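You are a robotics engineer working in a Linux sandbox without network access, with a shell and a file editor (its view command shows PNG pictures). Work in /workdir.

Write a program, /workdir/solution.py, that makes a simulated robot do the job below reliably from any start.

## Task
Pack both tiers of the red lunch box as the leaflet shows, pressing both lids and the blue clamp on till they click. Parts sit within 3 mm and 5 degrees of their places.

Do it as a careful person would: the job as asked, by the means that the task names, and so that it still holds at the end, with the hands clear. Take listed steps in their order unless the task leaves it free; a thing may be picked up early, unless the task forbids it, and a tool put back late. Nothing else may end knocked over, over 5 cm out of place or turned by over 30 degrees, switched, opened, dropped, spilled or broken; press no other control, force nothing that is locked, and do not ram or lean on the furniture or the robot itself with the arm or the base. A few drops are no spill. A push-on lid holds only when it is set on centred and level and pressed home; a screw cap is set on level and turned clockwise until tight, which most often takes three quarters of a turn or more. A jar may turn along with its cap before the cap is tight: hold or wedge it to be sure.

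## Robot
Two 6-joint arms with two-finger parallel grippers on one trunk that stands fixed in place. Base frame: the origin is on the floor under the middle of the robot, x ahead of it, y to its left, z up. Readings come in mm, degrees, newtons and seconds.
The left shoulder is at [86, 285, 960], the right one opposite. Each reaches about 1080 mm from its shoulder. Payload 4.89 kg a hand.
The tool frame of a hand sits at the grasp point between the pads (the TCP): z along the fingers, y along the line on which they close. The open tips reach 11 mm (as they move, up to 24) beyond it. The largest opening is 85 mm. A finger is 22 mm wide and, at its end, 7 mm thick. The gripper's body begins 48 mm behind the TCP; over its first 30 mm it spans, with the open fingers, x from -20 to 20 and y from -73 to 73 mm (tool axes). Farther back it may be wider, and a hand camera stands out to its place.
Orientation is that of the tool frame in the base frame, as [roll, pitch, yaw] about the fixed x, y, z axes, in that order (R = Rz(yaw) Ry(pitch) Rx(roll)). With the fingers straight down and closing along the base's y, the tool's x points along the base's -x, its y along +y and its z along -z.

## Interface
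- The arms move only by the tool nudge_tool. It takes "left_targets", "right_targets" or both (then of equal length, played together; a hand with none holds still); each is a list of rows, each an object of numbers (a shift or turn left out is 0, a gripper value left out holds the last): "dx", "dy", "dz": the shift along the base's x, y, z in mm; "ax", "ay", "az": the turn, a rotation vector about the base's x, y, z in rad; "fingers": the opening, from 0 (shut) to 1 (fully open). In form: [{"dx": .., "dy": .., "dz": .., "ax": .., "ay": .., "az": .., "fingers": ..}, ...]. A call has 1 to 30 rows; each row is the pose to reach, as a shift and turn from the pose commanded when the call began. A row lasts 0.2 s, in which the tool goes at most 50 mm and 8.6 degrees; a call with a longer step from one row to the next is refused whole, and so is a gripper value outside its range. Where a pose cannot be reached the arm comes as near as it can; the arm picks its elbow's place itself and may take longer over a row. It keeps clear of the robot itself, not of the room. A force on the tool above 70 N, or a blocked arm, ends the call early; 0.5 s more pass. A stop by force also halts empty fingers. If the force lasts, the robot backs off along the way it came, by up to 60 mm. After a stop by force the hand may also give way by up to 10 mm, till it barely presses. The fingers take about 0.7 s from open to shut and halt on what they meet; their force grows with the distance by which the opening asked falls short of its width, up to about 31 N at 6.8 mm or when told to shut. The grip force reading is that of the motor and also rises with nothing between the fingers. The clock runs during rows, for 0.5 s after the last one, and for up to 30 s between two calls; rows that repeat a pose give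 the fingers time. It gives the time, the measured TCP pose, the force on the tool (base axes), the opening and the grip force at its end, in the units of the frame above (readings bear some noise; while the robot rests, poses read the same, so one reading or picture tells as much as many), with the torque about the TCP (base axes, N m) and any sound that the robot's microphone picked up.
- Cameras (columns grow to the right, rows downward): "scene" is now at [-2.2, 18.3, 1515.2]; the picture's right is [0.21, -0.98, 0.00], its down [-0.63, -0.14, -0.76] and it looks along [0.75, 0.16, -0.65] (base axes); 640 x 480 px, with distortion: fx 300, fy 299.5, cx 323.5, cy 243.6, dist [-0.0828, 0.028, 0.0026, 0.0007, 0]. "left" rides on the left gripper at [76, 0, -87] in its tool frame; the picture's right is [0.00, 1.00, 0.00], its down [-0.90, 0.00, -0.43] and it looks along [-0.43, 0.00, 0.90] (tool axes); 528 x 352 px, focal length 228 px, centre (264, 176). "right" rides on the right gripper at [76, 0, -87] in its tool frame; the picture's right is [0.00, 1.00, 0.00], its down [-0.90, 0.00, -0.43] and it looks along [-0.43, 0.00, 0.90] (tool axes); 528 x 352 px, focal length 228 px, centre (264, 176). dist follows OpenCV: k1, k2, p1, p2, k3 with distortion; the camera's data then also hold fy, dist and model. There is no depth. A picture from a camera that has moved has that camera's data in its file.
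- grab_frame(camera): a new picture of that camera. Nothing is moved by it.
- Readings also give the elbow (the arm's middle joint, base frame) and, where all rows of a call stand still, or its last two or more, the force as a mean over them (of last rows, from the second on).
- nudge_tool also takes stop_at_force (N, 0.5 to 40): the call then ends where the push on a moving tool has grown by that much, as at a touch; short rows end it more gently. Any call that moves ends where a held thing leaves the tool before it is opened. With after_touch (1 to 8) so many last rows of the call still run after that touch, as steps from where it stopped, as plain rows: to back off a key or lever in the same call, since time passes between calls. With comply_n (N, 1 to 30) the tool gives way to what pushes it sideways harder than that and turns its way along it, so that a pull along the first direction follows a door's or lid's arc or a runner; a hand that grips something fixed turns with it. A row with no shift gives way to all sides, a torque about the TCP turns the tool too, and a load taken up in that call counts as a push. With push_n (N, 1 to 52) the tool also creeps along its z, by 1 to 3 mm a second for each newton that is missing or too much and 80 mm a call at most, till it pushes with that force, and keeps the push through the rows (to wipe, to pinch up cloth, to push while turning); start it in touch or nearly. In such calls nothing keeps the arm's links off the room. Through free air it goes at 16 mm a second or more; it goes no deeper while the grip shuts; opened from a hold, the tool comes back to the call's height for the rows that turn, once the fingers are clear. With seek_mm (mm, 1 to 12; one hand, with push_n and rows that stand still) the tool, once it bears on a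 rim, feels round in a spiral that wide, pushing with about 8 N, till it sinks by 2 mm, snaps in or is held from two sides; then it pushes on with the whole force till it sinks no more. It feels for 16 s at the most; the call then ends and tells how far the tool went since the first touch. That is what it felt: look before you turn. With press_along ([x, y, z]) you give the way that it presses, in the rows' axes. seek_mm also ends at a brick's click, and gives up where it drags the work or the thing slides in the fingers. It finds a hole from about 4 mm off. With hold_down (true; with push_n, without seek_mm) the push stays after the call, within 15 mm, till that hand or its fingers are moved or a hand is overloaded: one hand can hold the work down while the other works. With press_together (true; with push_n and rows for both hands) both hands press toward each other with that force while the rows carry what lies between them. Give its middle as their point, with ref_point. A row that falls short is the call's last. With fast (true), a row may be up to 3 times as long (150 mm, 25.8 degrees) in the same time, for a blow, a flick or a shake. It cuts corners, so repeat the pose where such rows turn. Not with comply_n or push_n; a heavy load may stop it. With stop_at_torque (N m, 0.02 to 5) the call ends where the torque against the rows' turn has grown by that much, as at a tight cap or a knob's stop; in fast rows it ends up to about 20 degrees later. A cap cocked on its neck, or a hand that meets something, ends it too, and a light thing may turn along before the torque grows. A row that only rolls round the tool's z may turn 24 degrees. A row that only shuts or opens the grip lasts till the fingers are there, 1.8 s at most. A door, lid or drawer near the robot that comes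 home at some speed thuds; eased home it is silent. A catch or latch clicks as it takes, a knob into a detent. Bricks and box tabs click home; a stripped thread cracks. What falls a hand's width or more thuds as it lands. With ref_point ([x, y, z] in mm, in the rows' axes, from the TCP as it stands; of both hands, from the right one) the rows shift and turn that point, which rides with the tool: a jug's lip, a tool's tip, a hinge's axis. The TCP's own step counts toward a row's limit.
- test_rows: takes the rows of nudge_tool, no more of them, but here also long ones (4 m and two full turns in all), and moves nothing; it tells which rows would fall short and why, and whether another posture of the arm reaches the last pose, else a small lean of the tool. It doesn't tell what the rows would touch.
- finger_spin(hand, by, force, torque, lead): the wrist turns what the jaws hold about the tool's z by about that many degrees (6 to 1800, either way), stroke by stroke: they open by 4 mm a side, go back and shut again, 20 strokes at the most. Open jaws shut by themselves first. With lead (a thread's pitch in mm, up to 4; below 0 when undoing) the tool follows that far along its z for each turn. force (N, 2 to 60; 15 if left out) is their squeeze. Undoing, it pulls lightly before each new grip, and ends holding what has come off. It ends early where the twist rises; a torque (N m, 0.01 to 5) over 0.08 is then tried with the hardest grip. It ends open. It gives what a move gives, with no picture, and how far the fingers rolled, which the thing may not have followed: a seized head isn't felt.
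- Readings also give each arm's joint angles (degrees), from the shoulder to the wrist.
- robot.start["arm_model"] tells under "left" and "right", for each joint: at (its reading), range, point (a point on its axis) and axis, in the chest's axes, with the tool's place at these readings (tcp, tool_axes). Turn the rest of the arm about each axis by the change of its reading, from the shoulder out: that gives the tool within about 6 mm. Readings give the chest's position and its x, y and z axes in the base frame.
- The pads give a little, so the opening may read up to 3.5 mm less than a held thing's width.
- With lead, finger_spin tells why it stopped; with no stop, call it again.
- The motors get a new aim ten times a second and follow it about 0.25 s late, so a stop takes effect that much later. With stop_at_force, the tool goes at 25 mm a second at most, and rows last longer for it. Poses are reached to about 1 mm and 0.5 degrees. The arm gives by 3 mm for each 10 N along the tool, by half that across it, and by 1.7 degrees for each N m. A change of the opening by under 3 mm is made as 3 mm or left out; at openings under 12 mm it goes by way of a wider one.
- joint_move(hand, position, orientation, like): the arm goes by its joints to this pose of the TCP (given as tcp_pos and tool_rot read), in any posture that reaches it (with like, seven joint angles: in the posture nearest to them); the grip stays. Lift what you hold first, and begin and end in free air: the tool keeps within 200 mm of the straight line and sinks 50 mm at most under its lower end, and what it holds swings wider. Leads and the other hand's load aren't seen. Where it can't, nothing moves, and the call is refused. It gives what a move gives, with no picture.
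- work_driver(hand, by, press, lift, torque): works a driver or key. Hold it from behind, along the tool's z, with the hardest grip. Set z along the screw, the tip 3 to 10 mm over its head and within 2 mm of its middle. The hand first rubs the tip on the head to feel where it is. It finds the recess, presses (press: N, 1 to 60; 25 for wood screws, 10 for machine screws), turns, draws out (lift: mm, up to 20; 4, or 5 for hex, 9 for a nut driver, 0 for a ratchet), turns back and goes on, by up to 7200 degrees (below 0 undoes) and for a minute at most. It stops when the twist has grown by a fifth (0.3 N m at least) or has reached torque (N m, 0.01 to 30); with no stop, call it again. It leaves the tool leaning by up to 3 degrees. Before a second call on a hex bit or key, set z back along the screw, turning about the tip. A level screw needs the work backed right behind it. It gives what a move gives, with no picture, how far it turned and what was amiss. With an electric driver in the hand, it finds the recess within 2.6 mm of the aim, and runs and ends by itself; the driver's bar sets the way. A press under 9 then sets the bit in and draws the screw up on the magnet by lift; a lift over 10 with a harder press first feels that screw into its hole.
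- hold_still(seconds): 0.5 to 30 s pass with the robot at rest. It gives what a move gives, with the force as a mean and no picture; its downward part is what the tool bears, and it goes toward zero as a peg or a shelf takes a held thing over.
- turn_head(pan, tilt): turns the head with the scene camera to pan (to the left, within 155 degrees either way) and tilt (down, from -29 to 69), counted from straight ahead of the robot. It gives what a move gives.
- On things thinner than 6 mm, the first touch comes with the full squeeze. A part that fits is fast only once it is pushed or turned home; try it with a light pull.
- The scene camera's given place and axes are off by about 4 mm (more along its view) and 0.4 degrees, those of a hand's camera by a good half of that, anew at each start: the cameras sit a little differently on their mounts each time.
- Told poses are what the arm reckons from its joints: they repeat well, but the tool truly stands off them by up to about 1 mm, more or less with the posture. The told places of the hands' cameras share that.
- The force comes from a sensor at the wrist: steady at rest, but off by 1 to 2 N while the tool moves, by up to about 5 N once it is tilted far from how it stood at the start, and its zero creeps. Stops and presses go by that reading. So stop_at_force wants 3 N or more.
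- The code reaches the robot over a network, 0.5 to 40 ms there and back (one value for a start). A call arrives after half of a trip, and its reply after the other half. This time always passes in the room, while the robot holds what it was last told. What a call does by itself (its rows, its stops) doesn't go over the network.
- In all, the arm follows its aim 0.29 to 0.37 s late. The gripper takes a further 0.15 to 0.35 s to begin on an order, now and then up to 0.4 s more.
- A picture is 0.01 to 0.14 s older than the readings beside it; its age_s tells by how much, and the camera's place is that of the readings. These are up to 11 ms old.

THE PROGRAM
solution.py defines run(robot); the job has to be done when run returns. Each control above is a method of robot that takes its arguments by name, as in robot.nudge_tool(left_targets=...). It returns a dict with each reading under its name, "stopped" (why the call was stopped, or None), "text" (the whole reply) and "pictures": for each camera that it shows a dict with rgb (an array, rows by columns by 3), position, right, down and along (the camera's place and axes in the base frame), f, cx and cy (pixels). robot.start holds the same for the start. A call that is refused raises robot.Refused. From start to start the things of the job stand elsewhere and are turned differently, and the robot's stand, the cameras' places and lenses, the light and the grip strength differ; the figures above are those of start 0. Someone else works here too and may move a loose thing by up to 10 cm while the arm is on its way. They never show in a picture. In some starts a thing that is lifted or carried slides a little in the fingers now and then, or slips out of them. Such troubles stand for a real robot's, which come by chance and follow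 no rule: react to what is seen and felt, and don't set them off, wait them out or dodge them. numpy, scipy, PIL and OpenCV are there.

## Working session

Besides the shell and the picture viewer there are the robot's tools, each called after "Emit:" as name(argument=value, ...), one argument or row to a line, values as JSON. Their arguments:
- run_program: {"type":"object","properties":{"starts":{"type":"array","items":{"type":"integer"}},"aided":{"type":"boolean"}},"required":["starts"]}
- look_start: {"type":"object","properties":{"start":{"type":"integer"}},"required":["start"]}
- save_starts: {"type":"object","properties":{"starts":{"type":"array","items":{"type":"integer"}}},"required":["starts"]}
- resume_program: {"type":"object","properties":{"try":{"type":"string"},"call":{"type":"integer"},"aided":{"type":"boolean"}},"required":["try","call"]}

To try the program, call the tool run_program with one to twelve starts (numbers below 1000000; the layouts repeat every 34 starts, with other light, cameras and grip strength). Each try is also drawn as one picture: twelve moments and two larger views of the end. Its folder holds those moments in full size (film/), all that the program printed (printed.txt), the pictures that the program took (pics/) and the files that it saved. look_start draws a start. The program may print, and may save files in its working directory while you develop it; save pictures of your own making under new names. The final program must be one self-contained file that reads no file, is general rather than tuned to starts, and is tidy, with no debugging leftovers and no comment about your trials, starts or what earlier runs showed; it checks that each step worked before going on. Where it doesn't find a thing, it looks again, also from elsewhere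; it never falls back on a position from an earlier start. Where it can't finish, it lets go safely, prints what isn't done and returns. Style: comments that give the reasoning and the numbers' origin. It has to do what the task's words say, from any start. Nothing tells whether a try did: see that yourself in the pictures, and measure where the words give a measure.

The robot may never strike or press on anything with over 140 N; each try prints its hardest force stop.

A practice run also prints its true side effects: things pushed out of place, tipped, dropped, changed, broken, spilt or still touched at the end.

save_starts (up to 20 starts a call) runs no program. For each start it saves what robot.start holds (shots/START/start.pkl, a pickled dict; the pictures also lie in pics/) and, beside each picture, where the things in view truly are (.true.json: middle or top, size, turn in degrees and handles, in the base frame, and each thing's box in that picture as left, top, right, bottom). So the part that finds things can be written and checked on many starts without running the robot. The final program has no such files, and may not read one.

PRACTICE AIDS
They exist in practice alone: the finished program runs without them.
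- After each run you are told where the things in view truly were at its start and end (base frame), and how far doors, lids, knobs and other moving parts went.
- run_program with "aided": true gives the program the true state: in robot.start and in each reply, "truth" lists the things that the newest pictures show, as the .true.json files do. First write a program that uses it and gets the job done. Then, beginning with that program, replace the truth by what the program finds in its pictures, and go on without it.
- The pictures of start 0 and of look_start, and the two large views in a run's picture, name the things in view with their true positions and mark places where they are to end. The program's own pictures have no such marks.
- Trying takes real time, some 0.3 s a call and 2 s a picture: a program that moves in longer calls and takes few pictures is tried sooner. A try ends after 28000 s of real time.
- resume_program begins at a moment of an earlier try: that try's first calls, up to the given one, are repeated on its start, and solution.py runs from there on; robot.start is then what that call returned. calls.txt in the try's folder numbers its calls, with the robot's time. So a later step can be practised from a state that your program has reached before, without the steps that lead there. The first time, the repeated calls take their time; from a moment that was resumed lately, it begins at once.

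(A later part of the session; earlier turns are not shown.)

```bash
cd /workdir; cat src/g_job.py
```

```text
# ------------------------------------------------------------------- the job

class Place:
    """Where the leaflet wants one part: on which base, where along and across the box
    and turned how, and how high its bottom then is over the table."""

    def __init__(self, shape, base, x, y, yaw, level):
        self.shape, self.base, self.level = shape, base, TABLE + level
        self.local = pose((x, y, 0), turn(Z * yaw))
        self.thing, self.done = None, False
        self.tries = self.arrivals = 0

    def pose(self, base):
        place = base.pose @ self.local
        return pose(np.r_[place[:2, 3], self.level + self.shape.half[2]], place[:3, :3])


def leaflet():
    """The leaflet's steps in their order.  x runs along the box toward the end with the
    ribs; the places were measured on the leaflet's drawings, with the box as the scale."""
    return [Place(shape, base, x, y, yaw, level) for shape, base, level, yaw, spots in (
        (DIVIDER, BOX, 4, 90, [(26, 0)]),
        (ROLL, BOX, 4, 90, [(-65, 0), (-29.8, 0), (5.4, 0)]),
        (TOAST, BOX, 4, 90, [(41.7, 0), (68.6, 0)]),
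        (INNER_LID, BOX, 41, 0, [(0, 0)]),
        (TIER, INNER_LID, 55, 0, [(0, 0)]),
        (SALAD, TIER, 63.7, 0, [(-58.2, 0)]),
        (STEW, TIER, 63.7, 0, [(58.2, 0)]),
        (OMELETTE, TIER, 63.7, 0, [(0, 35.4), (0, 12.4)]),
        (SAUSAGE, TIER, 63.7, 0, [(0, -11.8), (0, -35.2)]),
        (BROCCOLI, TIER, 63.7, 0, [(-55.2, 36), (55.2, 36)]),
        (TOMATO, TIER, 63.7, 0, [(-55.2, -36), (55.2, -36)]),
        (LID, TIER, 96, 0, [(0, 0)]),
        (CLAMP, LID, 15, 90, [(0, 0)])) for x, y in spots]


CLICKING = (INNER_LID, LID, CLAMP)
# The left camera's places (x, y), headings and slants that show its half of the table
# from three sides; the right one's are mirrored.
SURVEY = ((780, 440, 90, 25), (780, 230, 90, 25), (740, 30, 80, 25), (700, 120, 10, 30), (540, 110, 0, 30),
          (560, 450, 0, 30), (720, 430, 0, 30), (780, 560, -90, 25), (780, 300, -90, 25), (720, 80, -70, 30))


class Job:
    def __init__(self, robot):
        self.table = Table()
        self.arms = [Arm(robot, side, self.table) for side in ('left', 'right')]
        self.active = self.arms[0]
        self.places = leaflet()
        self.surveys = 0
        self.strayed = None         # a part of the box that has to be found again

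    def use(self, arm):
        """Only one arm at a time is over the table."""
        for other in self.arms:
            if other is not arm:
                other.park()
        self.active = arm
        return arm

    def base_of(self, place):
        return self.table.of(place.base)[0]

    # ---- looking

    def survey(self):
        """Pictures of the whole table, each time from somewhat different places."""
        shift = np.array(((0, 0, 0), (30, 60, -25), (-20, -60, -25))[self.surveys % 3])
        self.surveys += 1
        views = []
        for arm in self.arms:
            self.use(arm).set_fingers(OPEN)
            for x, y, course, slant in SURVEY:
                eye = (np.array([x, y, 1050]) + shift) * (1, arm.sign, 1)
                arm.travel(arm.within_reach([arm.viewpoint(eye, arm.sign * course, slant)])[0])
                views.append(arm.look())
        return views

    def take_stock(self):
        for arm in self.arms:
            arm.park()
        views = self.survey()
        for arm in self.arms:
            greys = np.vstack([view.greys()[1] for view in views if view.camera is arm.camera])
            arm.camera.balance = np.median(greys / greys.mean(1, keepdims=True), 0).astype(np.float32)
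        if self.table.take_stock(views):
            views += self.survey()
            self.table.find_stock(views)
        if not self.table.of(BOX):
            raise Trouble('the lunch box is not to be seen')
        self.table.face_box(views)
        for arm in self.arms[::-1]:
            tried = []
            while len(tried) < 3 and not self.attempt(self.touch_table, arm, tried):
                self.attempt(self.inspect, self.table.of(BOX)[0])
            for view in views:
                if view.camera is arm.camera:
                    view.tool = shifted(view.tool, Z * arm.bias)
                    view.update()
        self.table.calibrate(views)
        self.strayed = self.table.of(BOX)[0]

    def touch_table(self, arm, tried):
        """Ties the arm's heights to the table, by a touch on a free spot near the box
        that was not tried before; returns whether it could."""
        room = self.table.room(self.table.without(self.table.board) + tried)
        merit = np.minimum(room, 60) - np.linalg.norm(MAP[..., :2] - self.table.of(BOX)[0].middle[:2], axis=2) / 20
        merit += np.minimum(spare_reach(arm, MAP + Z * (TABLE + 60)) - 20, 0)
        spot = MAP[np.unravel_index(np.argmax(merit), merit.shape)]
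        tried.append(Thing(STEW, pose(spot)))
        level, space = float(self.table.ground(spot)), arm.space()
        tools = [pose(spot + Z * (level + tip_reach(16)), turn(Z * yaw) @ turn(Y * 180)) for yaw in range(-90, 91, 30)]
        tool = max(tools, key=lambda tool: space.shaft(arm, tool, 16, ROOMY) - arm.strain(tool))
        self.use(arm).set_fingers(16)
        arm.travel(shifted(tool, Z * 20))
        if not arm.go(shifted(tool, Z * -10), 2, stop_at_force=4):
            raise Trouble('the table is lower than it looks')
        arm.go(shifted(arm.aim, Z * -2.5), pressing=True)
        bias = level + tip_reach(arm.opening) - arm.tool[2, 3]
        arm.rise(25)
        if abs(bias) < 3:       # the arm's reckoning is better than that, so something lay in the way
            arm.bias = bias
            arm.tool = arm.aim = shifted(arm.tool, Z * bias)
        return abs(bias) < 3

    def looker(self, thing):
        """The arm that reaches the thing best, with a preference for the one at work."""
        return self.use(max(self.arms, key=lambda arm: min(spare_reach(arm, thing.middle), 60) + 25 * (arm is self.active)))

    def inspect(self, thing):
        """Measures a thing from close by.  If it isn't where it was, looks ever farther afield."""
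        for attempt in range(4):
            arm = self.looker(thing)
            views = arm.look_at(thing, 3 if attempt or thing.shape in (ROLL, TOAST, BROCCOLI) else 2)
            self.table.notice(views, thing)
            # A poor fit is only believed once looks from elsewhere have found nothing better.  If the
            # last view alone is poor, someone has just moved the thing, or there is glare on it.
            if (self.table.locate(thing, views, 15) and thing.score > 0.42 - 0.04 * attempt
                    and (attempt or support(thing, views[-1:], self.table.without(thing)) > 0.2)):
                return views
            print(f'The {thing.shape.name} is not where it was; looking for it.')
            thing.packed &= thing.shape in FLOORS
            if not (attempt < 2 and self.table.locate(thing, arm.look_at(thing, 3, 130), 160)):
                views = self.survey()
                self.table.notice(views, thing)
                self.table.locate(thing, views, 1e4)
        raise Trouble(f'the {thing.shape.name} is not to be found')

    # ---- handling

    def take(self, thing, move):
        arm, grip = self.use(move.arm), move.grip
        space = self.table.space(thing, thing.pose)
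        tool = move.start @ grip.tool
        arm.set_fingers(space.widest(arm, tool, grip.width))
        arm.travel(arm.within_reach([tool @ pose(Z * -35)])[0])

        # A last look: someone may have moved it, and this arm's own camera knows best.
        view, before, others = arm.look(), thing.pose, self.table.without(thing)
        if len(seen_edges(thing, view, others)[0]) > 20:      # unless the box hides it
            fit([thing], [view], [leeway((2, 2, 0.5), (0.5, 0.5, 2))], others, (5, 3, 2, 1.5))
            if support(thing, [view], others) < 0.2:
                thing.pose, thing.unseen = before, not thing.unseen
                if thing.unseen:        # twice in a row it is rather glare or shade
                    raise Mishap(f'the {thing.shape.name} has gone from under the hand')
        thing.unseen = False
        tool = thing.pose @ inverse(before) @ tool
        arm.go(tool @ pose(Z * -25))
        if arm.go(tool, 4, stop_at_force=6):
            arm.go(tool @ pose(Z * -35))
            raise Mishap(f'the fingers met something beside the {thing.shape.name}')
        if not arm.close_on(grip):
            self.let_go(arm, space.widest(arm, tool, grip.width), 35)
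            raise Mishap(f'the fingers missed the {thing.shape.name}')
        arm.load, arm.hold, arm.grip = thing, inverse(grip.tool), grip
        thing.pose, thing.packed, thing.origin = arm.tool @ arm.hold, False, thing.middle

    def let_go(self, arm, opening, lift):
        arm.load = None
        arm.set_fingers(opening)
        arm.rise(lift)

    def measure_load(self, arm, seating):
        """Finds how a rigid part really sits in the hand, and returns a view of the rest.
        Food is squeezed out of shape, so it is better measured once it is set down."""
        thing = arm.load
        if not arm.feels_load():
            raise Mishap(f'the {thing.shape.name} has slipped out of the hand')
        view, others, before, results = arm.look(), self.table.without(thing), thing.pose, []
        around = view.ignoring(thing)
        if thing.shape.form == 'flat':
            # The pads square it up, but it may slide and swivel between them.
            prior = leeway((3, 0.7, 1), (0.3, 6, 1), arm.tool[:3, :3])
            for sag in (0, 5, 10):
                thing.pose = shifted(before, Z * -sag)
                fit([thing], [view], [prior], others, (10, 6, 4, 3, 2, 1.5))
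                results.append((weakest_support(thing, [view], others) - sag / 70, thing.pose))
            thing.score, thing.pose = max(results, key=lambda result: result[0])
            # Held by the very tips, it would give way when it is felt into its place.
            if thing.score < 0.35 or (seating and before[2, 3] - thing.middle[2] > 5):
                raise Mishap(f'the {thing.shape.name} does not sit in the hand as it should')
            arm.hold = inverse(arm.tool) @ thing.pose
        return around

    @staticmethod
    def tool_for(arm, goal):
        """The tool pose that puts the load at the goal; round food may face any way."""
        if arm.load.shape.form == 'round':
            planned = goal @ arm.grip.tool
            held = planned @ arm.hold
            goal = pose(goal[:3, 3], turn_onto(held[:3, 2], goal[:3, 2]) @ held[:3, :3])
        return goal @ inverse(arm.hold)

    def put(self, arm, goal, place=None):
        """Sets the load down at the goal, which is its place or a free spot."""
        thing = arm.load
        arm.rise(float(self.table.space(thing, thing.pose).lift(thing.corners()[:, 2].min())))
        lift = Z * self.table.space(thing, goal).lift(moved(goal, thing.shape.corners)[:, 2].min())
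        # From over the place too little of the base shows, so it is first seen from elsewhere.  The
        # hand keeps its attitude, which makes the camera's errors the same for the part and its base.
        hover, lookouts, views = shifted(self.tool_for(arm, goal), lift), [], []
        if place and thing.shape in (INNER_LID, TIER, LID):
            lookouts = [shifted(hover, 15 * Z + side * 110 * goal[:3, 1]) for side in (-1, 1)]
        elif place and thing.shape.form != 'flat':
            lookouts = [arm.lookout(hover[:3, :3], self.base_of(place))]
        for tool in lookouts:
            arm.travel(arm.clear_above(tool))
            views.append(arm.look().ignoring(thing))
        arm.travel(hover)
        views.append(self.measure_load(arm, bool(place)))
        if place:
            base = self.base_of(place)
            relative = inverse(base.pose) @ goal
            if not self.table.follow(base, views, thing):
                self.strayed = base
                raise Mishap(f'the {base.shape.name} is not where it was')
            goal = base.pose @ relative
        else:
            self.table.notice(views, thing)
        tool, space = self.tool_for(arm, goal), self.table.space(thing, goal)
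        if place and space.shaft(arm, tool, round(arm.opening)) < -1.5:
            raise Mishap(f'the {thing.shape.name} has shifted too far in the hand')
        arm.go(arm.within_reach([shifted(tool, lift)])[0])
        if place and thing.shape.form == 'flat':
            self.seat(arm, goal)
        else:
            # A rigid part goes down till it touches; food would be dented by that.
            beyond = 8 if thing.shape.form == 'flat' else 0.3
            arm.go(shifted(tool, Z * -beyond), 3, stop_at_force=4)
            if arm.tool[2, 3] - tool[2, 3] > 4 + beyond:
                arm.rise(lift[2])
                raise Mishap(f'the {thing.shape.name} met something on its way down')
        self.let_go(arm, space.widest(arm, arm.tool, arm.grip.width), lift[2])

    def correction(self, thing, move):
        """The move's goal, if packed food can get there without being lifted out; else None."""
        goal = min(twins(thing.shape, move.goal), key=lambda twin: np.abs(twin - move.start).sum())
        way = moved(goal, thing.shape.corners) - moved(move.start, thing.shape.corners)
        if (thing.packed and thing.shape.form != 'flat' and np.linalg.norm(way, axis=1).max() < 8
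                and self.table.space(thing, goal).shaft(move.arm, goal @ move.grip.tool, move.grip.width + SNUG) > -0.5):
            return goal
        return None

    def correct(self, arm, step):
        """Shifts the load by a small step, in its own axes.  That is more exact than setting it down
        anew, since the step was measured against the box in the very same pictures."""
        thing, tool = arm.load, arm.load.pose @ step @ arm.grip.tool
        space = self.table.space(thing, tool @ arm.hold)
        arm.go(shifted(arm.aim, Z * 2))
        arm.go(shifted(tool, Z * 2), 2)
        arm.go(tool, 2, stop_at_force=4)
        self.let_go(arm, space.widest(arm, arm.tool, arm.grip.width), float(space.lift(thing.level)))

    def seat(self, arm, goal):
        """Lowers a rigid part into its place, where it has about half a millimetre of play."""
        thing, fitting, offset = arm.load, Fitting(arm.load.shape), np.zeros(3)
        arm.clicked = False
        for attempt in range(8):
            if attempt in (2, 5) and self.has_slid(arm):
                fitting, offset = Fitting(thing.shape), np.zeros(3)
            tool = goal @ pose((*offset[:2], 0), turn(Z * offset[2])) @ inverse(arm.hold)
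            arm.go(pose(np.r_[tool[:2, 3], arm.tool[2, 3]], tool[:3, :3]))
            free = arm.sense()
            arm.go(shifted(tool, Z * -1), 1.5, stop_at_force=4)
            above, tried = arm.tool[2, 3] - tool[2, 3], inverse(goal) @ thing.pose
            if above < 0.4 * fitting.heights.min():
                if self.press_home(arm, tool):
                    return
                break       # so hard a push may have shifted it in the fingers
            offset = fitting.next_offset(np.r_[tried[:2, 3], heading(tried[:3, 0])], above, self.feel(arm, free))
            arm.go(shifted(arm.tool, Z * (max(fitting.heights.min() - above, 0) + 3)))
        arm.rise(30)
        raise Mishap(f'the {thing.shape.name} does not go in')

    def has_slid(self, arm):
        """Measures the load again.  A slight difference is left aside, to keep what has been felt."""
        arm.rise(25)
        hold, corners = arm.hold, arm.load.corners()
        self.measure_load(arm, True)
        if np.linalg.norm(arm.load.corners() - corners, axis=1).mean() < 2:
            arm.hold = hold
        return arm.hold is not hold

    @staticmethod
    def press_home(arm, tool):
        """Presses the part down, till it clicks if it has a catch; returns whether it did.
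        The catches take at about 20 N."""
        catch = arm.load.shape in CLICKING
        while not arm.clicked and arm.force[2] < (33 if catch else 5) and arm.aim[2, 3] > tool[2, 3] - 18:
            arm.go(shifted(arm.aim, Z * -2), pressing=True)
        arm.go(shifted(arm.aim, Z * (arm.tool[2, 3] - arm.aim[2, 3])))
        return arm.clicked or not catch

    @staticmethod
    def feel(arm, free):
        """Presses lightly on whatever is in the way.  The torque tells where the part bears."""
        arm.go(shifted(arm.aim, Z * -2.5), pressing=True)
        force, torque, _ = (now - before for now, before in zip(arm.sense(), free))
        drop = arm.tool[2, 3] - arm.load.corners()[:, 2].min()
        lever = np.cross(Z, torque + drop * np.cross(Z, force)) / max(force[2], 1)
        return moved(inverse(arm.load.pose), arm.tool[:3, 3] + lever)[:2]

    # ---- deciding

    def takers(self, place):
        """The arms that reach the place."""
        point = place.pose(self.base_of(place))[:3, 3] + Z * 70
        return [arm for arm in self.arms if spare_reach(arm, point) > 0] or self.arms

    def direct(self, thing, start, place, ignored=()):
        goal, there = place.pose(self.base_of(place)), copy.copy(thing)
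        there.pose = start
        return best_move(self.arms, there, [(twin, 0) for twin in twins(thing.shape, goal)],
                         self.table.space(thing, start, ignored), self.table.space(thing, goal, ignored),
                         thing.shape.form == 'flat')

    def aside(self, thing, takers, keep_clear=(), ignored=()):
        goals = resting_goals(self.table, thing, free_spots(self.table, thing, self.arms, takers, keep_clear))
        return best_move(self.arms, thing, goals, self.table.space(thing, thing.pose, ignored),
                         Space(self.table, self.table.without(thing))) if goals else None

    def plan(self, thing, place, ignored=()):
        """The next move toward a place, and whether it gets there.  A detour by a free spot
        is worth it where it saves much leaning or squeezing."""
        direct = self.direct(thing, thing.pose, place, ignored)
        if direct and direct.cost < 11:
            return direct, True
        detour = self.aside(thing, self.takers(place), ignored=ignored)
        if detour and angle(detour.goal[:3, 2], Z) < 5:
            then = self.direct(thing, detour.goal, place, ignored)
            if not then or (direct and direct.cost < detour.cost + then.cost + 3):
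                return direct, True
        return (direct, True) if direct and (not detour or direct.cost < detour.cost) else (detour, False)

    def carry(self, thing, move, place=None):
        if not move:
            raise Mishap(f'there is no way to move the {thing.shape.name}')
        thing.mishaps += 1      # unless all goes well
        near = self.correction(thing, move) if place else None
        self.take(thing, move)
        if near is None:
            self.put(move.arm, move.goal, place)
        else:
            self.correct(move.arm, inverse(move.start) @ near)
        thing.mishaps -= 1
        if place:
            thing.packed, thing.level = True, place.level
            place.arrivals += 1
            if thing.shape in CLICKING:
                thing.pose, place.done = place.pose(self.base_of(place)), True

    def make_room(self, thing, place):
        """Moves away a loose neighbour that keeps the hand from the thing or its place.
        If that is no help, the thing itself is pushed into the open."""
        goal = Thing(thing.shape, place.pose(self.base_of(place)))
        loose = sorted((other for other in self.table.without(thing)[2:] if not other.packed), key=lambda other: min(
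            cKDTree(other.cloud()).query([thing.middle + 30 * Z, goal.middle + 60 * Z])[0]))
        for count in range(1, min(len(loose), 4) + 1):
            if self.plan(thing, place, loose[:count])[0]:
                blocker = loose[count - 1]
                self.inspect(blocker)
                self.carry(blocker, self.aside(blocker, self.arms, [Thing(LID, thing.pose), Thing(BOARD, goal.pose)]))
                return
        on_table = thing.shape.radius < 60 and self.table.floor(thing, thing.middle) == self.table.ground(thing.middle)
        options = list(shoves(self.table, self.arms, thing)) if on_table and not self.aside(thing, self.arms) else []
        if not options:
            place.arrivals += thing.packed      # a slight error may have to stay
            raise Mishap(f'the {thing.shape.name} cannot be gripped')
        self.shove(thing, *next((option for option in options if self.grippable(thing, 50 * option[2])), options[0]))

    def grippable(self, thing, shift):
        """Whether the thing could be picked up if it lay so far from where it does."""
        before, thing.pose = thing.pose, shifted(thing.pose, shift)
        move, thing.pose = self.aside(thing, self.arms), before
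        return bool(move)

    def shove(self, thing, arm, tool, way):
        self.use(arm).set_fingers(0)
        arm.travel(arm.within_reach([shifted(tool, Z * 35)])[0])
        if not arm.go(tool, 4, stop_at_force=5):
            arm.go(shifted(tool, 60 * way), 4, stop_at_force=5)
            thing.pose = shifted(thing.pose, way * max((arm.tool - tool)[:3, 3] @ way - 8, 0))
            arm.go(shifted(arm.aim, -5 * way))
        arm.rise(35)

    def draw_box_near(self):
        """Makes the next move toward having the box within reach; returns whether it is."""
        box = self.table.of(BOX)[0]
        goal, in_way = nearer_box(self.table, self.arms, [place for place in self.places if not place.done])
        if np.allclose(goal, box.pose):
            return True
        thing = min(in_way, key=lambda thing: thing.tilt, default=box)
        self.inspect(thing)
        if in_way:
            self.carry(thing, self.aside(thing, self.arms, [Thing(BOX, goal @ pose(shift)) for shift in block((-12, 12), (-12, 12), [0])]))
        else:
            self.carry(box, best_move(self.arms, box, [(goal, 0)], self.table.space(box, box.pose), self.table.space(box, goal)))
            box.packed = True
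            self.inspect(box)
        return False

    def hemmed_in(self):
        """The loose parts that the hand can get at now, but not once the tier is on the box."""
        box, things, result = self.table.of(BOX)[0], self.table.things, []
        for thing in things[2:]:
            way = (thing.middle - box.middle) * (1, 1, 0)
            if not thing.packed and thing.shape not in (INNER_LID, TIER) and length(way) < 280:
                self.table.things = things + [Thing(TIER, shifted(box.pose, 57 * Z + 4 * unit(way)))]
                later = self.aside(thing, self.arms)
                self.table.things = things
                if not later and self.aside(thing, self.arms):
                    result.append(thing)
        return result

    def recover(self):
        """Empties the hand after a mishap.  What it may still hold is set down on a free spot."""
        arm = self.active
        thing = arm.load
        if not thing:
            return
        if not arm.feels_load():
            self.let_go(arm, arm.opening, 20)
            thing.pose = self.table.settled(thing)
            return
        goals = resting_goals(self.table, thing, free_spots(self.table, thing, [arm], [arm]))
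        goal = End(arm, arm.space(), thing.shape, goals, [arm.grip], False).best(0, 1e3)[1]
        tool = self.tool_for(arm, pose(goals[0][0][:3, 3], thing.pose[:3, :3]) if goal is None else goal)
        arm.travel(shifted(tool, Z * 40))
        arm.go(tool, 3, stop_at_force=4)
        self.let_go(arm, arm.grip.width + 16, 35)

    def attempt(self, step, *arguments):
        """Runs one step of the job and returns its result; None after a mishap."""
        try:
            self.recover()
            if self.strayed:
                self.inspect(self.strayed)
                self.strayed = None
            return step(*arguments)
        except Mishap as mishap:
            print(f'Trying again: {mishap}.')

    def misplaced(self, place, allowed):
        thing, goal = place.thing, place.pose(self.base_of(place))
        offset = thing.middle - goal[:3, 3]
        turned = {TOMATO: 0, SAUSAGE: mismatch(SAUSAGE, thing.pose, goal), BROCCOLI: thing.tilt / 8}.get(
            thing.shape, max(mismatch(thing.shape, thing.pose, goal), thing.tilt))
        return length(offset[:2]) > allowed or abs(offset[2]) > 2.5 or turned > allowed + 1.6

    def choose(self, place):
        """Of the loose parts of its kind, the one that lies best."""
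        for _ in range(3):
            loose = [thing for thing in self.table.of(place.shape) if all(thing is not other.thing for other in self.places)]
            if loose:
                return min(loose, key=lambda thing: thing.tilt + length(thing.middle - self.base_of(place).middle) / 20)
            self.table.find_stock(self.survey())
        raise Trouble(f'no {place.shape.name} is to be found')

    def work_on(self, place):
        """Looks at the place's part, and makes the next move if it isn't in place."""
        thing = place.thing = place.thing or self.choose(place)
        if place is self.places[0] and not thing.packed and place.tries < 8 and not self.draw_box_near():
            return
        if place.shape is INNER_LID and place.tries < 6 and (early := self.hemmed_in()):
            self.inspect(early[0])
            self.carry(early[0], self.aside(early[0], self.arms, [Thing(BOARD, self.base_of(place).pose)]))
            return
        views = self.inspect(thing)
        if thing.shape not in CLICKING and not self.misplaced(place, min(1.3 + 0.25 * place.arrivals, 2.5)):
            place.done, thing.packed, thing.level = True, True, place.level
            self.recheck(place, views)
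            return
        move, arrives = self.plan(thing, place)
        if not move:
            self.make_room(thing, place)
            return
        self.carry(thing, move, place if arrives else None)

    def recheck(self, place, views):
        """The fingers may have nudged what was packed before."""
        for other in self.places:
            if other.done and other.base is place.base and other is not place and other.tries < 10:
                others = self.table.without(other.thing)
                if in_view(other.thing, views, others):
                    fit([other.thing], views, [leeway((3, 3, 0.3), (1, 1, 4))], others, (5, 3, 2, 1.5))
                    other.done = not self.misplaced(other, 2.3) and support(other.thing, views, others) > FOUND

    def pack(self):
        self.take_stock()
        while open_places := [place for place in self.places if not place.done]:
            place = open_places[0]
            if place.tries > 16:
                raise Trouble(f'the {place.shape.name} does not get into its place')
            self.attempt(self.work_on, place)
            place.tries += 1


def run(robot):
    job = Job(robot)
    try:
        job.pack()
        print('The lunch box is packed and closed.')
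    except (Trouble, Mishap) as trouble:
        print(f'Stopping: {trouble}. Not done:', ', '.join(place.shape.name for place in job.places if not place.done))
    job.strayed = None
    for arm in (job.active, *job.arms):
        job.attempt(arm.park)
```

```bash
cd /workdir; cat src/a_geometry.py src/b_shapes.py
```

```text
"""Pack the two-tier lunch box as its leaflet shows.

The hand cameras survey the table and a 3-D model of every part is fitted to the
edges in their pictures.  Each part is then looked at closely, gripped, measured
again in the hand, set into its place and measured there.  A part that lies on its
side, or that no single arm can take to its place, is first set down upright on a
free spot.  Lengths are in mm, angles in degrees, forces in N; a pose is a 4 x 4
matrix in the base frame.
"""
import collections
import copy
import functools
import itertools

import cv2
import numpy as np
from numpy.linalg import inv as inverse
from scipy import ndimage
from scipy.spatial import ConvexHull, cKDTree
from scipy.spatial.transform import Rotation

X, Y, Z = np.eye(3)
TABLE = 730.0       # the table's height; each arm's readings are tied to it by a touch


class Trouble(Exception):
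    """Something that keeps the job from being finished."""


class Mishap(Exception):
    """Something that spoils one move; a fresh look and another try may mend it."""


# ------------------------------------------------------------------ geometry

def pose(place=(0, 0, 0), axes=np.eye(3)):
    matrix = np.eye(4)
    matrix[:3, :3], matrix[:3, 3] = axes, place
    return matrix


def turn(vector):
    """Rotation matrix of a rotation vector in degrees."""
    return cv2.Rodrigues(np.radians(np.asarray(vector, float)))[0]


def turn_vector(axes):
    return Rotation.from_matrix(axes).as_rotvec(degrees=True)


def moved(matrix, points):
    return points @ matrix[:3, :3].T + matrix[:3, 3]


def shifted(matrix, shift):
    return pose(matrix[:3, 3] + shift, matrix[:3, :3])


def unit(vector):
    return vector / np.maximum(np.linalg.norm(vector, axis=-1, keepdims=True), 1e-9)


def length(vector):
    return float(np.linalg.norm(vector))


def angle(a, b):
    return float(np.degrees(np.arccos(np.clip(a @ b, -1, 1))))


def heading(vector):
    return float(np.degrees(np.arctan2(vector[1], vector[0])))


def turn_onto(a, b):
    """The shortest rotation that takes direction a to direction b."""
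    axis = np.cross(a, b)
    if length(axis) < 1e-6:
        axis = np.cross(a, X if abs(a[0]) < 0.9 else Y)
    return turn(unit(axis) * angle(a, b))


def block(xs, ys, zs):
    return np.array(list(itertools.product(xs, ys, zs)), float)


def rounded(long, wide, radius, z, steps=4, x=0):
    """The corners of a level rectangle with rounded corners, anticlockwise."""
    points = []
    for k, (sx, sy) in enumerate(((1, 1), (-1, 1), (-1, -1), (1, -1))):
        for a in np.radians(np.linspace(90 * k, 90 * k + 90, steps)):
            points.append((x + sx * (long / 2 - radius) + radius * np.cos(a),
                           sy * (wide / 2 - radius) + radius * np.sin(a), z))
    return np.array(points)


def slab(long, wide, radius, low, high, x=0):
    return np.vstack([rounded(long, wide, radius, z, x=x) for z in (low, high)])


def lathed(profile, steps=20):
    """Points of a body of revolution about z; the profile lists (radius, z)."""
    around = np.linspace(0, 2 * np.pi, steps, endpoint=False)
    return np.array([(r * np.cos(a), r * np.sin(a), z) for r, z in profile for a in around])


def wall(thick, low, high):
    """The 172 x 104 wall of a box part, as convex pieces."""
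    rings = [rounded(172 - 2 * t, 104 - 2 * t, 12 - t, z, 3) for t in (0, thick) for z in (low, high)]
    return [np.array([ring[k] for ring in rings for k in (i - 1, i)]) for i in range(12)]


def edge_rows(a, b, normal, other, inner, spacing):
    """Samples of the edge a-b: place, direction, the two faces' normals, and
    whether it also shows when both faces are in view."""
    count = max(1, round(length(b - a) / spacing))
    places = a + np.outer((np.arange(count) + 0.5) / count, b - a)
    return np.hstack([places, np.tile(np.r_[unit(b - a), normal, other, inner], (count, 1))])


def hull_edges(points, spacing):
    hull = ConvexHull(points)
    rows = []
    for i, (face, neighbours) in enumerate(zip(hull.simplices, hull.neighbors)):
        for k, j in enumerate(neighbours):
            normal, other = hull.equations[[i, j], :3]
            bend = angle(normal, other)
            if j > i and bend > 1:
                rows.append(edge_rows(*points[np.delete(face, k)], normal, other, bend > 70, spacing))
    return np.vstack(rows)


def loop_edges(loop, spacing, facing=None):
    """Samples of a line drawn on a surface that faces one way, or else outward."""
    rows = []
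    for a, b in zip(loop, np.roll(loop, 1, 0)):
        normal = unit((a + b) / 2 - loop.mean(0)) if facing is None else facing
        rows.append(edge_rows(a, b, normal, normal, True, spacing))
    return np.vstack(rows)


def skin(points, spacing):
    """Points all over the hull of these points, each with its normal."""
    hull = ConvexHull(points)
    rows = []
    for face, plane in zip(hull.simplices, hull.equations):
        corners = points[face]
        n = int(np.linalg.norm(corners - np.roll(corners, 1, 0), axis=1).max() / spacing) + 1
        i, j = np.triu_indices(n + 1)
        places = np.c_[i, j - i, n - j] @ corners / n
        rows.append(np.hstack([places, np.tile(plane[:3], (len(places), 1))]))
    rows = np.vstack(rows)
    return rows[np.unique(np.floor(rows[:, :3] / spacing + 0.37), axis=0, return_index=True)[1]]


def hull_planes(points):
    return np.unique(ConvexHull(points).equations.round(3), axis=0)


# -------------------------------------------------------------------- shapes

class Shape:
    """A rigid part: convex solids, and the edges that a camera can see of them.

    The solids are given standing on z = 0 with their length along x; the part's own
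    frame sits in their middle.  `outline` replaces the solids where their edges
    would not be the visible ones, and `lines` adds loops as (points, facing).
    """

    def __init__(self, name, colour, solids, outline=None, lines=(), form='flat'):
        self.name, self.colour, self.form = name, colour, form
        corners = np.vstack(solids)
        self.half = np.ptp(corners, axis=0) / 2
        middle = Z * self.half[2]
        self.radius = np.linalg.norm(corners - middle, axis=1).max()
        self.corners = (corners - middle)[ConvexHull(corners).vertices]
        self.outline = [points - middle for points in outline or solids]
        self.planes = [hull_planes(points - middle) for points in solids]
        spacing = float(np.clip(self.radius / 20, 1.5, 6))
        self.edges = np.vstack([hull_edges(points, spacing) for points in self.outline]
                               + [loop_edges(loop - middle, spacing, facing) for loop, facing in lines])
        self.skin = np.vstack([skin(points - middle, 2 if self.radius < 150 else 5) for points in solids])
        self.sparse = self.skin[np.random.default_rng(0).permutation(len(self.skin))[:150]]


def lying(points, height):
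    """Lays a body that was built along z down along x, its axis at this height."""
    return points[:, ::-1] + Z * height


def cushion(size, radius):
    """A block with all edges rounded."""
    fan = unit(np.array([v for v in itertools.product((0, 1), repeat=3) if any(v)], float))
    octant = np.array(size) / 2 - radius + radius * fan
    return np.vstack([octant * signs for signs in block(*[(-1, 1)] * 3)]) + Z * size[2] / 2


def arc(radius, height, start):
    """The profile of a squashed ball, from this latitude up."""
    return [(radius * np.cos(a), height / 2 * (1 + np.sin(a))) for a in np.radians(np.arange(start, 83, 16.4))]


def roll_section(x, inset=0.0):
    """A section through a rice roll: a superellipse, 32.4 wide and 30.8 high with the grains."""
    around = np.linspace(0, 2 * np.pi, 24, endpoint=False)
    y, z = (np.sign(value) * np.abs(value) ** 0.76 for value in (np.cos(around), np.sin(around)))
    return np.c_[np.full(24, x), (16.2 - inset) * y, 15.4 + (15.4 - inset) * z]


def cup(name, colour):
    return Shape(name, colour, [lathed([(18.8, 0), (23, 27)], 24)],        # with its flutes
                 outline=[lathed([(18, 0), (22.8, 27)], 24)], form='round')


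# Sizes as measured with the hand cameras and by touch.
BOX = Shape('lunch box', 'red',
            wall(3, 0, 46) + [slab(166, 98, 9, 0, 4)]
            + [block((x - 2, x + 2), (52 * s, 55.5 * s), (10, 40)) for x in (-17, 17) for s in (-1, 1)],
            outline=[np.vstack([slab(172, 104, 12, 1.7, 46), rounded(169, 101, 10.5, 0)])],
            lines=[(rounded(166, 98, 9, 46), Z)])
DIVIDER = Shape('divider', 'green',
                [block((-46.2, 46.2), (-1.45, 1.45), (0, 34.2))]
                + [block((46.2 * s, 48.3 * s), (-6.9, 6.9), (0, 34.2)) for s in (-1, 1)])
INNER_LID = Shape('white lid', 'white',
                  wall(6.5, 7, 21) + [slab(165, 97, 8.5, 0, 2.5), block((-30, 30), (-3, 3), (2.5, 15))],
                  outline=[slab(172, 104, 12, 7, 21)], lines=[(rounded(159, 91, 5.5, 21), Z)])
TIER = Shape('upper tier', 'black', wall(3, 7, 46) + [slab(158, 90, 5, 0, 8.7)],
             outline=[slab(172, 104, 12, 7, 45.5)], lines=[(rounded(166, 98, 9, 45.5), Z)])
LID = Shape('red lid', 'red',
            [slab(172, 104, 12, 7, 9.7), slab(165, 97, 8.5, 0, 7)]
            + [slab(52, 26, 8, 9.7, 21.5, x) for x in (-42.5, 42.5)],
            outline=[slab(172, 104, 12, 7, 9.7)])
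CLAMP = Shape('clamp', 'blue',
              [block((-55.5, 55.5), (-14, 14), (92.5, 95)), block((-25, 25), (-4, 4), (95, 115))]
              + [block((53.5 * s, 55.5 * s), (-14, 14), (0, 92.5)) for s in (-1, 1)])
ROLL = Shape('rice roll', 'rice',
             [np.vstack([roll_section(s * x, inset) for s in (-1, 1) for x, inset in ((21, 0), (26, 3.9))])],
             lines=[(roll_section(x), None) for x in (-8.7, 8.7)], form='long')
TOAST = Shape('toast finger', 'toast', [block((-26, 26), (-11.4, 11.4), (0, 19.4))], form='long')
OMELETTE = Shape('omelette slice', 'yellow', [cushion((40.3, 20.3, 24.2), 5)], form='long')
SAUSAGE = Shape('sausage', 'sausage',
                [lying(lathed([(r, s * x) for r, x in ((8.8, 14.2), (7.6, 18), (4.8, 20.9), (1.5, 22))
                               for s in (-1, 1)], 16), 8.8)], form='long')
SALAD, STEW = cup('salad cup', 'salad'), cup('stew cup', 'orange')
TOMATO = Shape('tomato', 'tomato', [lathed(arc(11.9, 22, -82))], form='round')
BROCCOLI = Shape('broccoli', 'green', [lathed([(6.3, 0), (11, 9.7)] + arc(11.9, 24.4, 0))], form='round')
BOARD = Shape('board', 'wood', [slab(320, 310, 15, 0, 12)], outline=[slab(320, 310, 15, 11.8, 12)])
# An A3 sheet that leans back by 30 degrees, toward +y.
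LEAFLET = Shape('leaflet', 'white',
                [block((-210, 210), (0, 1), (-148.5, 148.5)) @ turn(X * 30) + Z * 129])

# All rolls are strewn with black sesame in the same pattern, and all toast with white.
SESAME = {shape: np.array([(x, y, shape.half[2]) for x, y in seeds]) for shape, seeds in (
    (ROLL, ((-19.6, -5.6), (-18.2, 5.8), (-16.2, -3.2), (-11.8, 3.2), (11.6, 4.4), (13, 1.8), (16.8, 2.6),
            (18, -5), (18.8, 4.6))),
    (TOAST, ((-22.8, -0.2), (-21, -8.2), (-20.6, 6.2), (-17.8, -1.6), (-14.2, 2), (-13.6, 6.6), (-12.6, -8.2),
             (-9.8, -1.2), (-9.2, 4.6), (-4.8, -2), (-2.2, 7.4), (0.6, 3), (2.4, -5.8), (6.2, 1.4), (8.6, -8.2),
             (12.6, -1), (13.2, -7), (15.4, 9), (16.4, -3), (18, 5.6), (21.6, -7.2), (22.2, 2.2))))}

# Ranges of hue, saturation and brightness, in a picture that is balanced on the
# grey table and scaled so that the table's brightness is 1.
COLOURS = {
    'table': ((-60, 300), (0, 0.13), (0.5, 1.35)),
    'white': ((-60, 300), (0, 0.2), (1.17, 9)),
    'black': ((-60, 300), (0, 0.45), (0, 0.42)),
    'red': ((-12, 10), (0.45, 1), (0.2, 9)),
    'tomato': ((-8, 10), (0.5, 1), (0.28, 9)),
    'sausage': ((7.5, 19), (0.35, 0.78), (0.45, 9)),
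    'orange': ((10, 31), (0.55, 1), (0.3, 9)),
    'wood': ((27, 44), (0.2, 0.62), (0.4, 9)),
    'yellow': ((38, 52), (0.56, 1), (0.5, 9)),
    'green': ((70, 160), (0.22, 1), (0.12, 9)),
    'blue': ((205, 245), (0.28, 1), (0.12, 9)),
}
# Colours that may be taken for one another.
LOOK_ALIKES = ({'red', 'tomato', 'sausage', 'orange'}, {'orange', 'toast', 'yellow', 'salad'},
               {'green', 'salad'}, {'white', 'black', 'rice'}, {'rice', 'salad'})


class Thing:
    """One thing on the table: a shape and where it is believed to be."""

    def __init__(self, shape, place):
        self.shape, self.pose = shape, place
        self.score = 0.0     # how well the pictures bear the pose out, 0 to 1
        self.packed = shape is BOX      # whether it goes along with the box
        self.level = TABLE              # the height of its bottom, if it is packed
        self.origin = None              # where it was last picked up
        self.mishaps = 0                # how often moving it went wrong
        self.unseen = False             # whether the last look before gripping it failed

    @property
    def middle(self):
        return self.pose[:3, 3]

    @property
    def tilt(self):
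        return angle(self.pose[:3, 2], Z)

    def corners(self):
        return moved(self.pose, self.shape.corners)

    def cloud(self):
        return moved(self.pose, self.shape.skin[:, :3])

    def inset(self, points):
        """How far the points lie within its footprint, a rectangle with rounded corners."""
        radius = min(15, *self.shape.half[:2])
        beyond = np.abs(moved(inverse(self.pose), points)[..., :2]) - self.shape.half[:2] + radius
        return radius - np.linalg.norm(np.maximum(beyond, 0), axis=-1)

    def covers(self, points):
        return self.inset(points) > 0


# ------------------------------------------------------------------- gripper

def tip_reach(opening):
    """How far the tips reach beyond the TCP: they swing on links of 57.5 mm."""
    return np.sqrt(57.5 ** 2 - (opening / 2 - 5.7) ** 2) - 33


def hand_blocks(opening):
    """The hand as blocks (x0, x1, y0, y1, z0, z1) in the tool frame, mirrored in y.
    The outline was measured from the other hand's camera."""
    gap, tip = opening / 2, tip_reach(opening)
    return np.array([
        (-11, 11, gap, gap + 7, tip - 38, tip),                   # pad
        (-7.5, 7.5, gap + 7, gap + 13.5, tip - 38, tip - 6.5),    # its backing
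        (-15, 15, gap, gap + 15.5, tip - 47, tip - 38),           # knuckle
        (-14, 14, gap, gap + 24, tip - 47, tip - 42),
        (-18, 18, gap, gap + 35, tip - 62, tip - 45),             # outer link
        (-20, 20, 0, max(gap + 42, 66), -105, tip - 60),
        (-20, 20, 0, 40, -105, -48),                              # palm
        (-39, 39, 0, 42, -200, -98),                              # body
        (-58, -30, 0, 18, -130, -83),                             # housing
        (30, 94, 0, 16, -130, -78),                               # camera on its stalk
        (-62, 62, 0, 62, -305, -180)])                            # wrist
```

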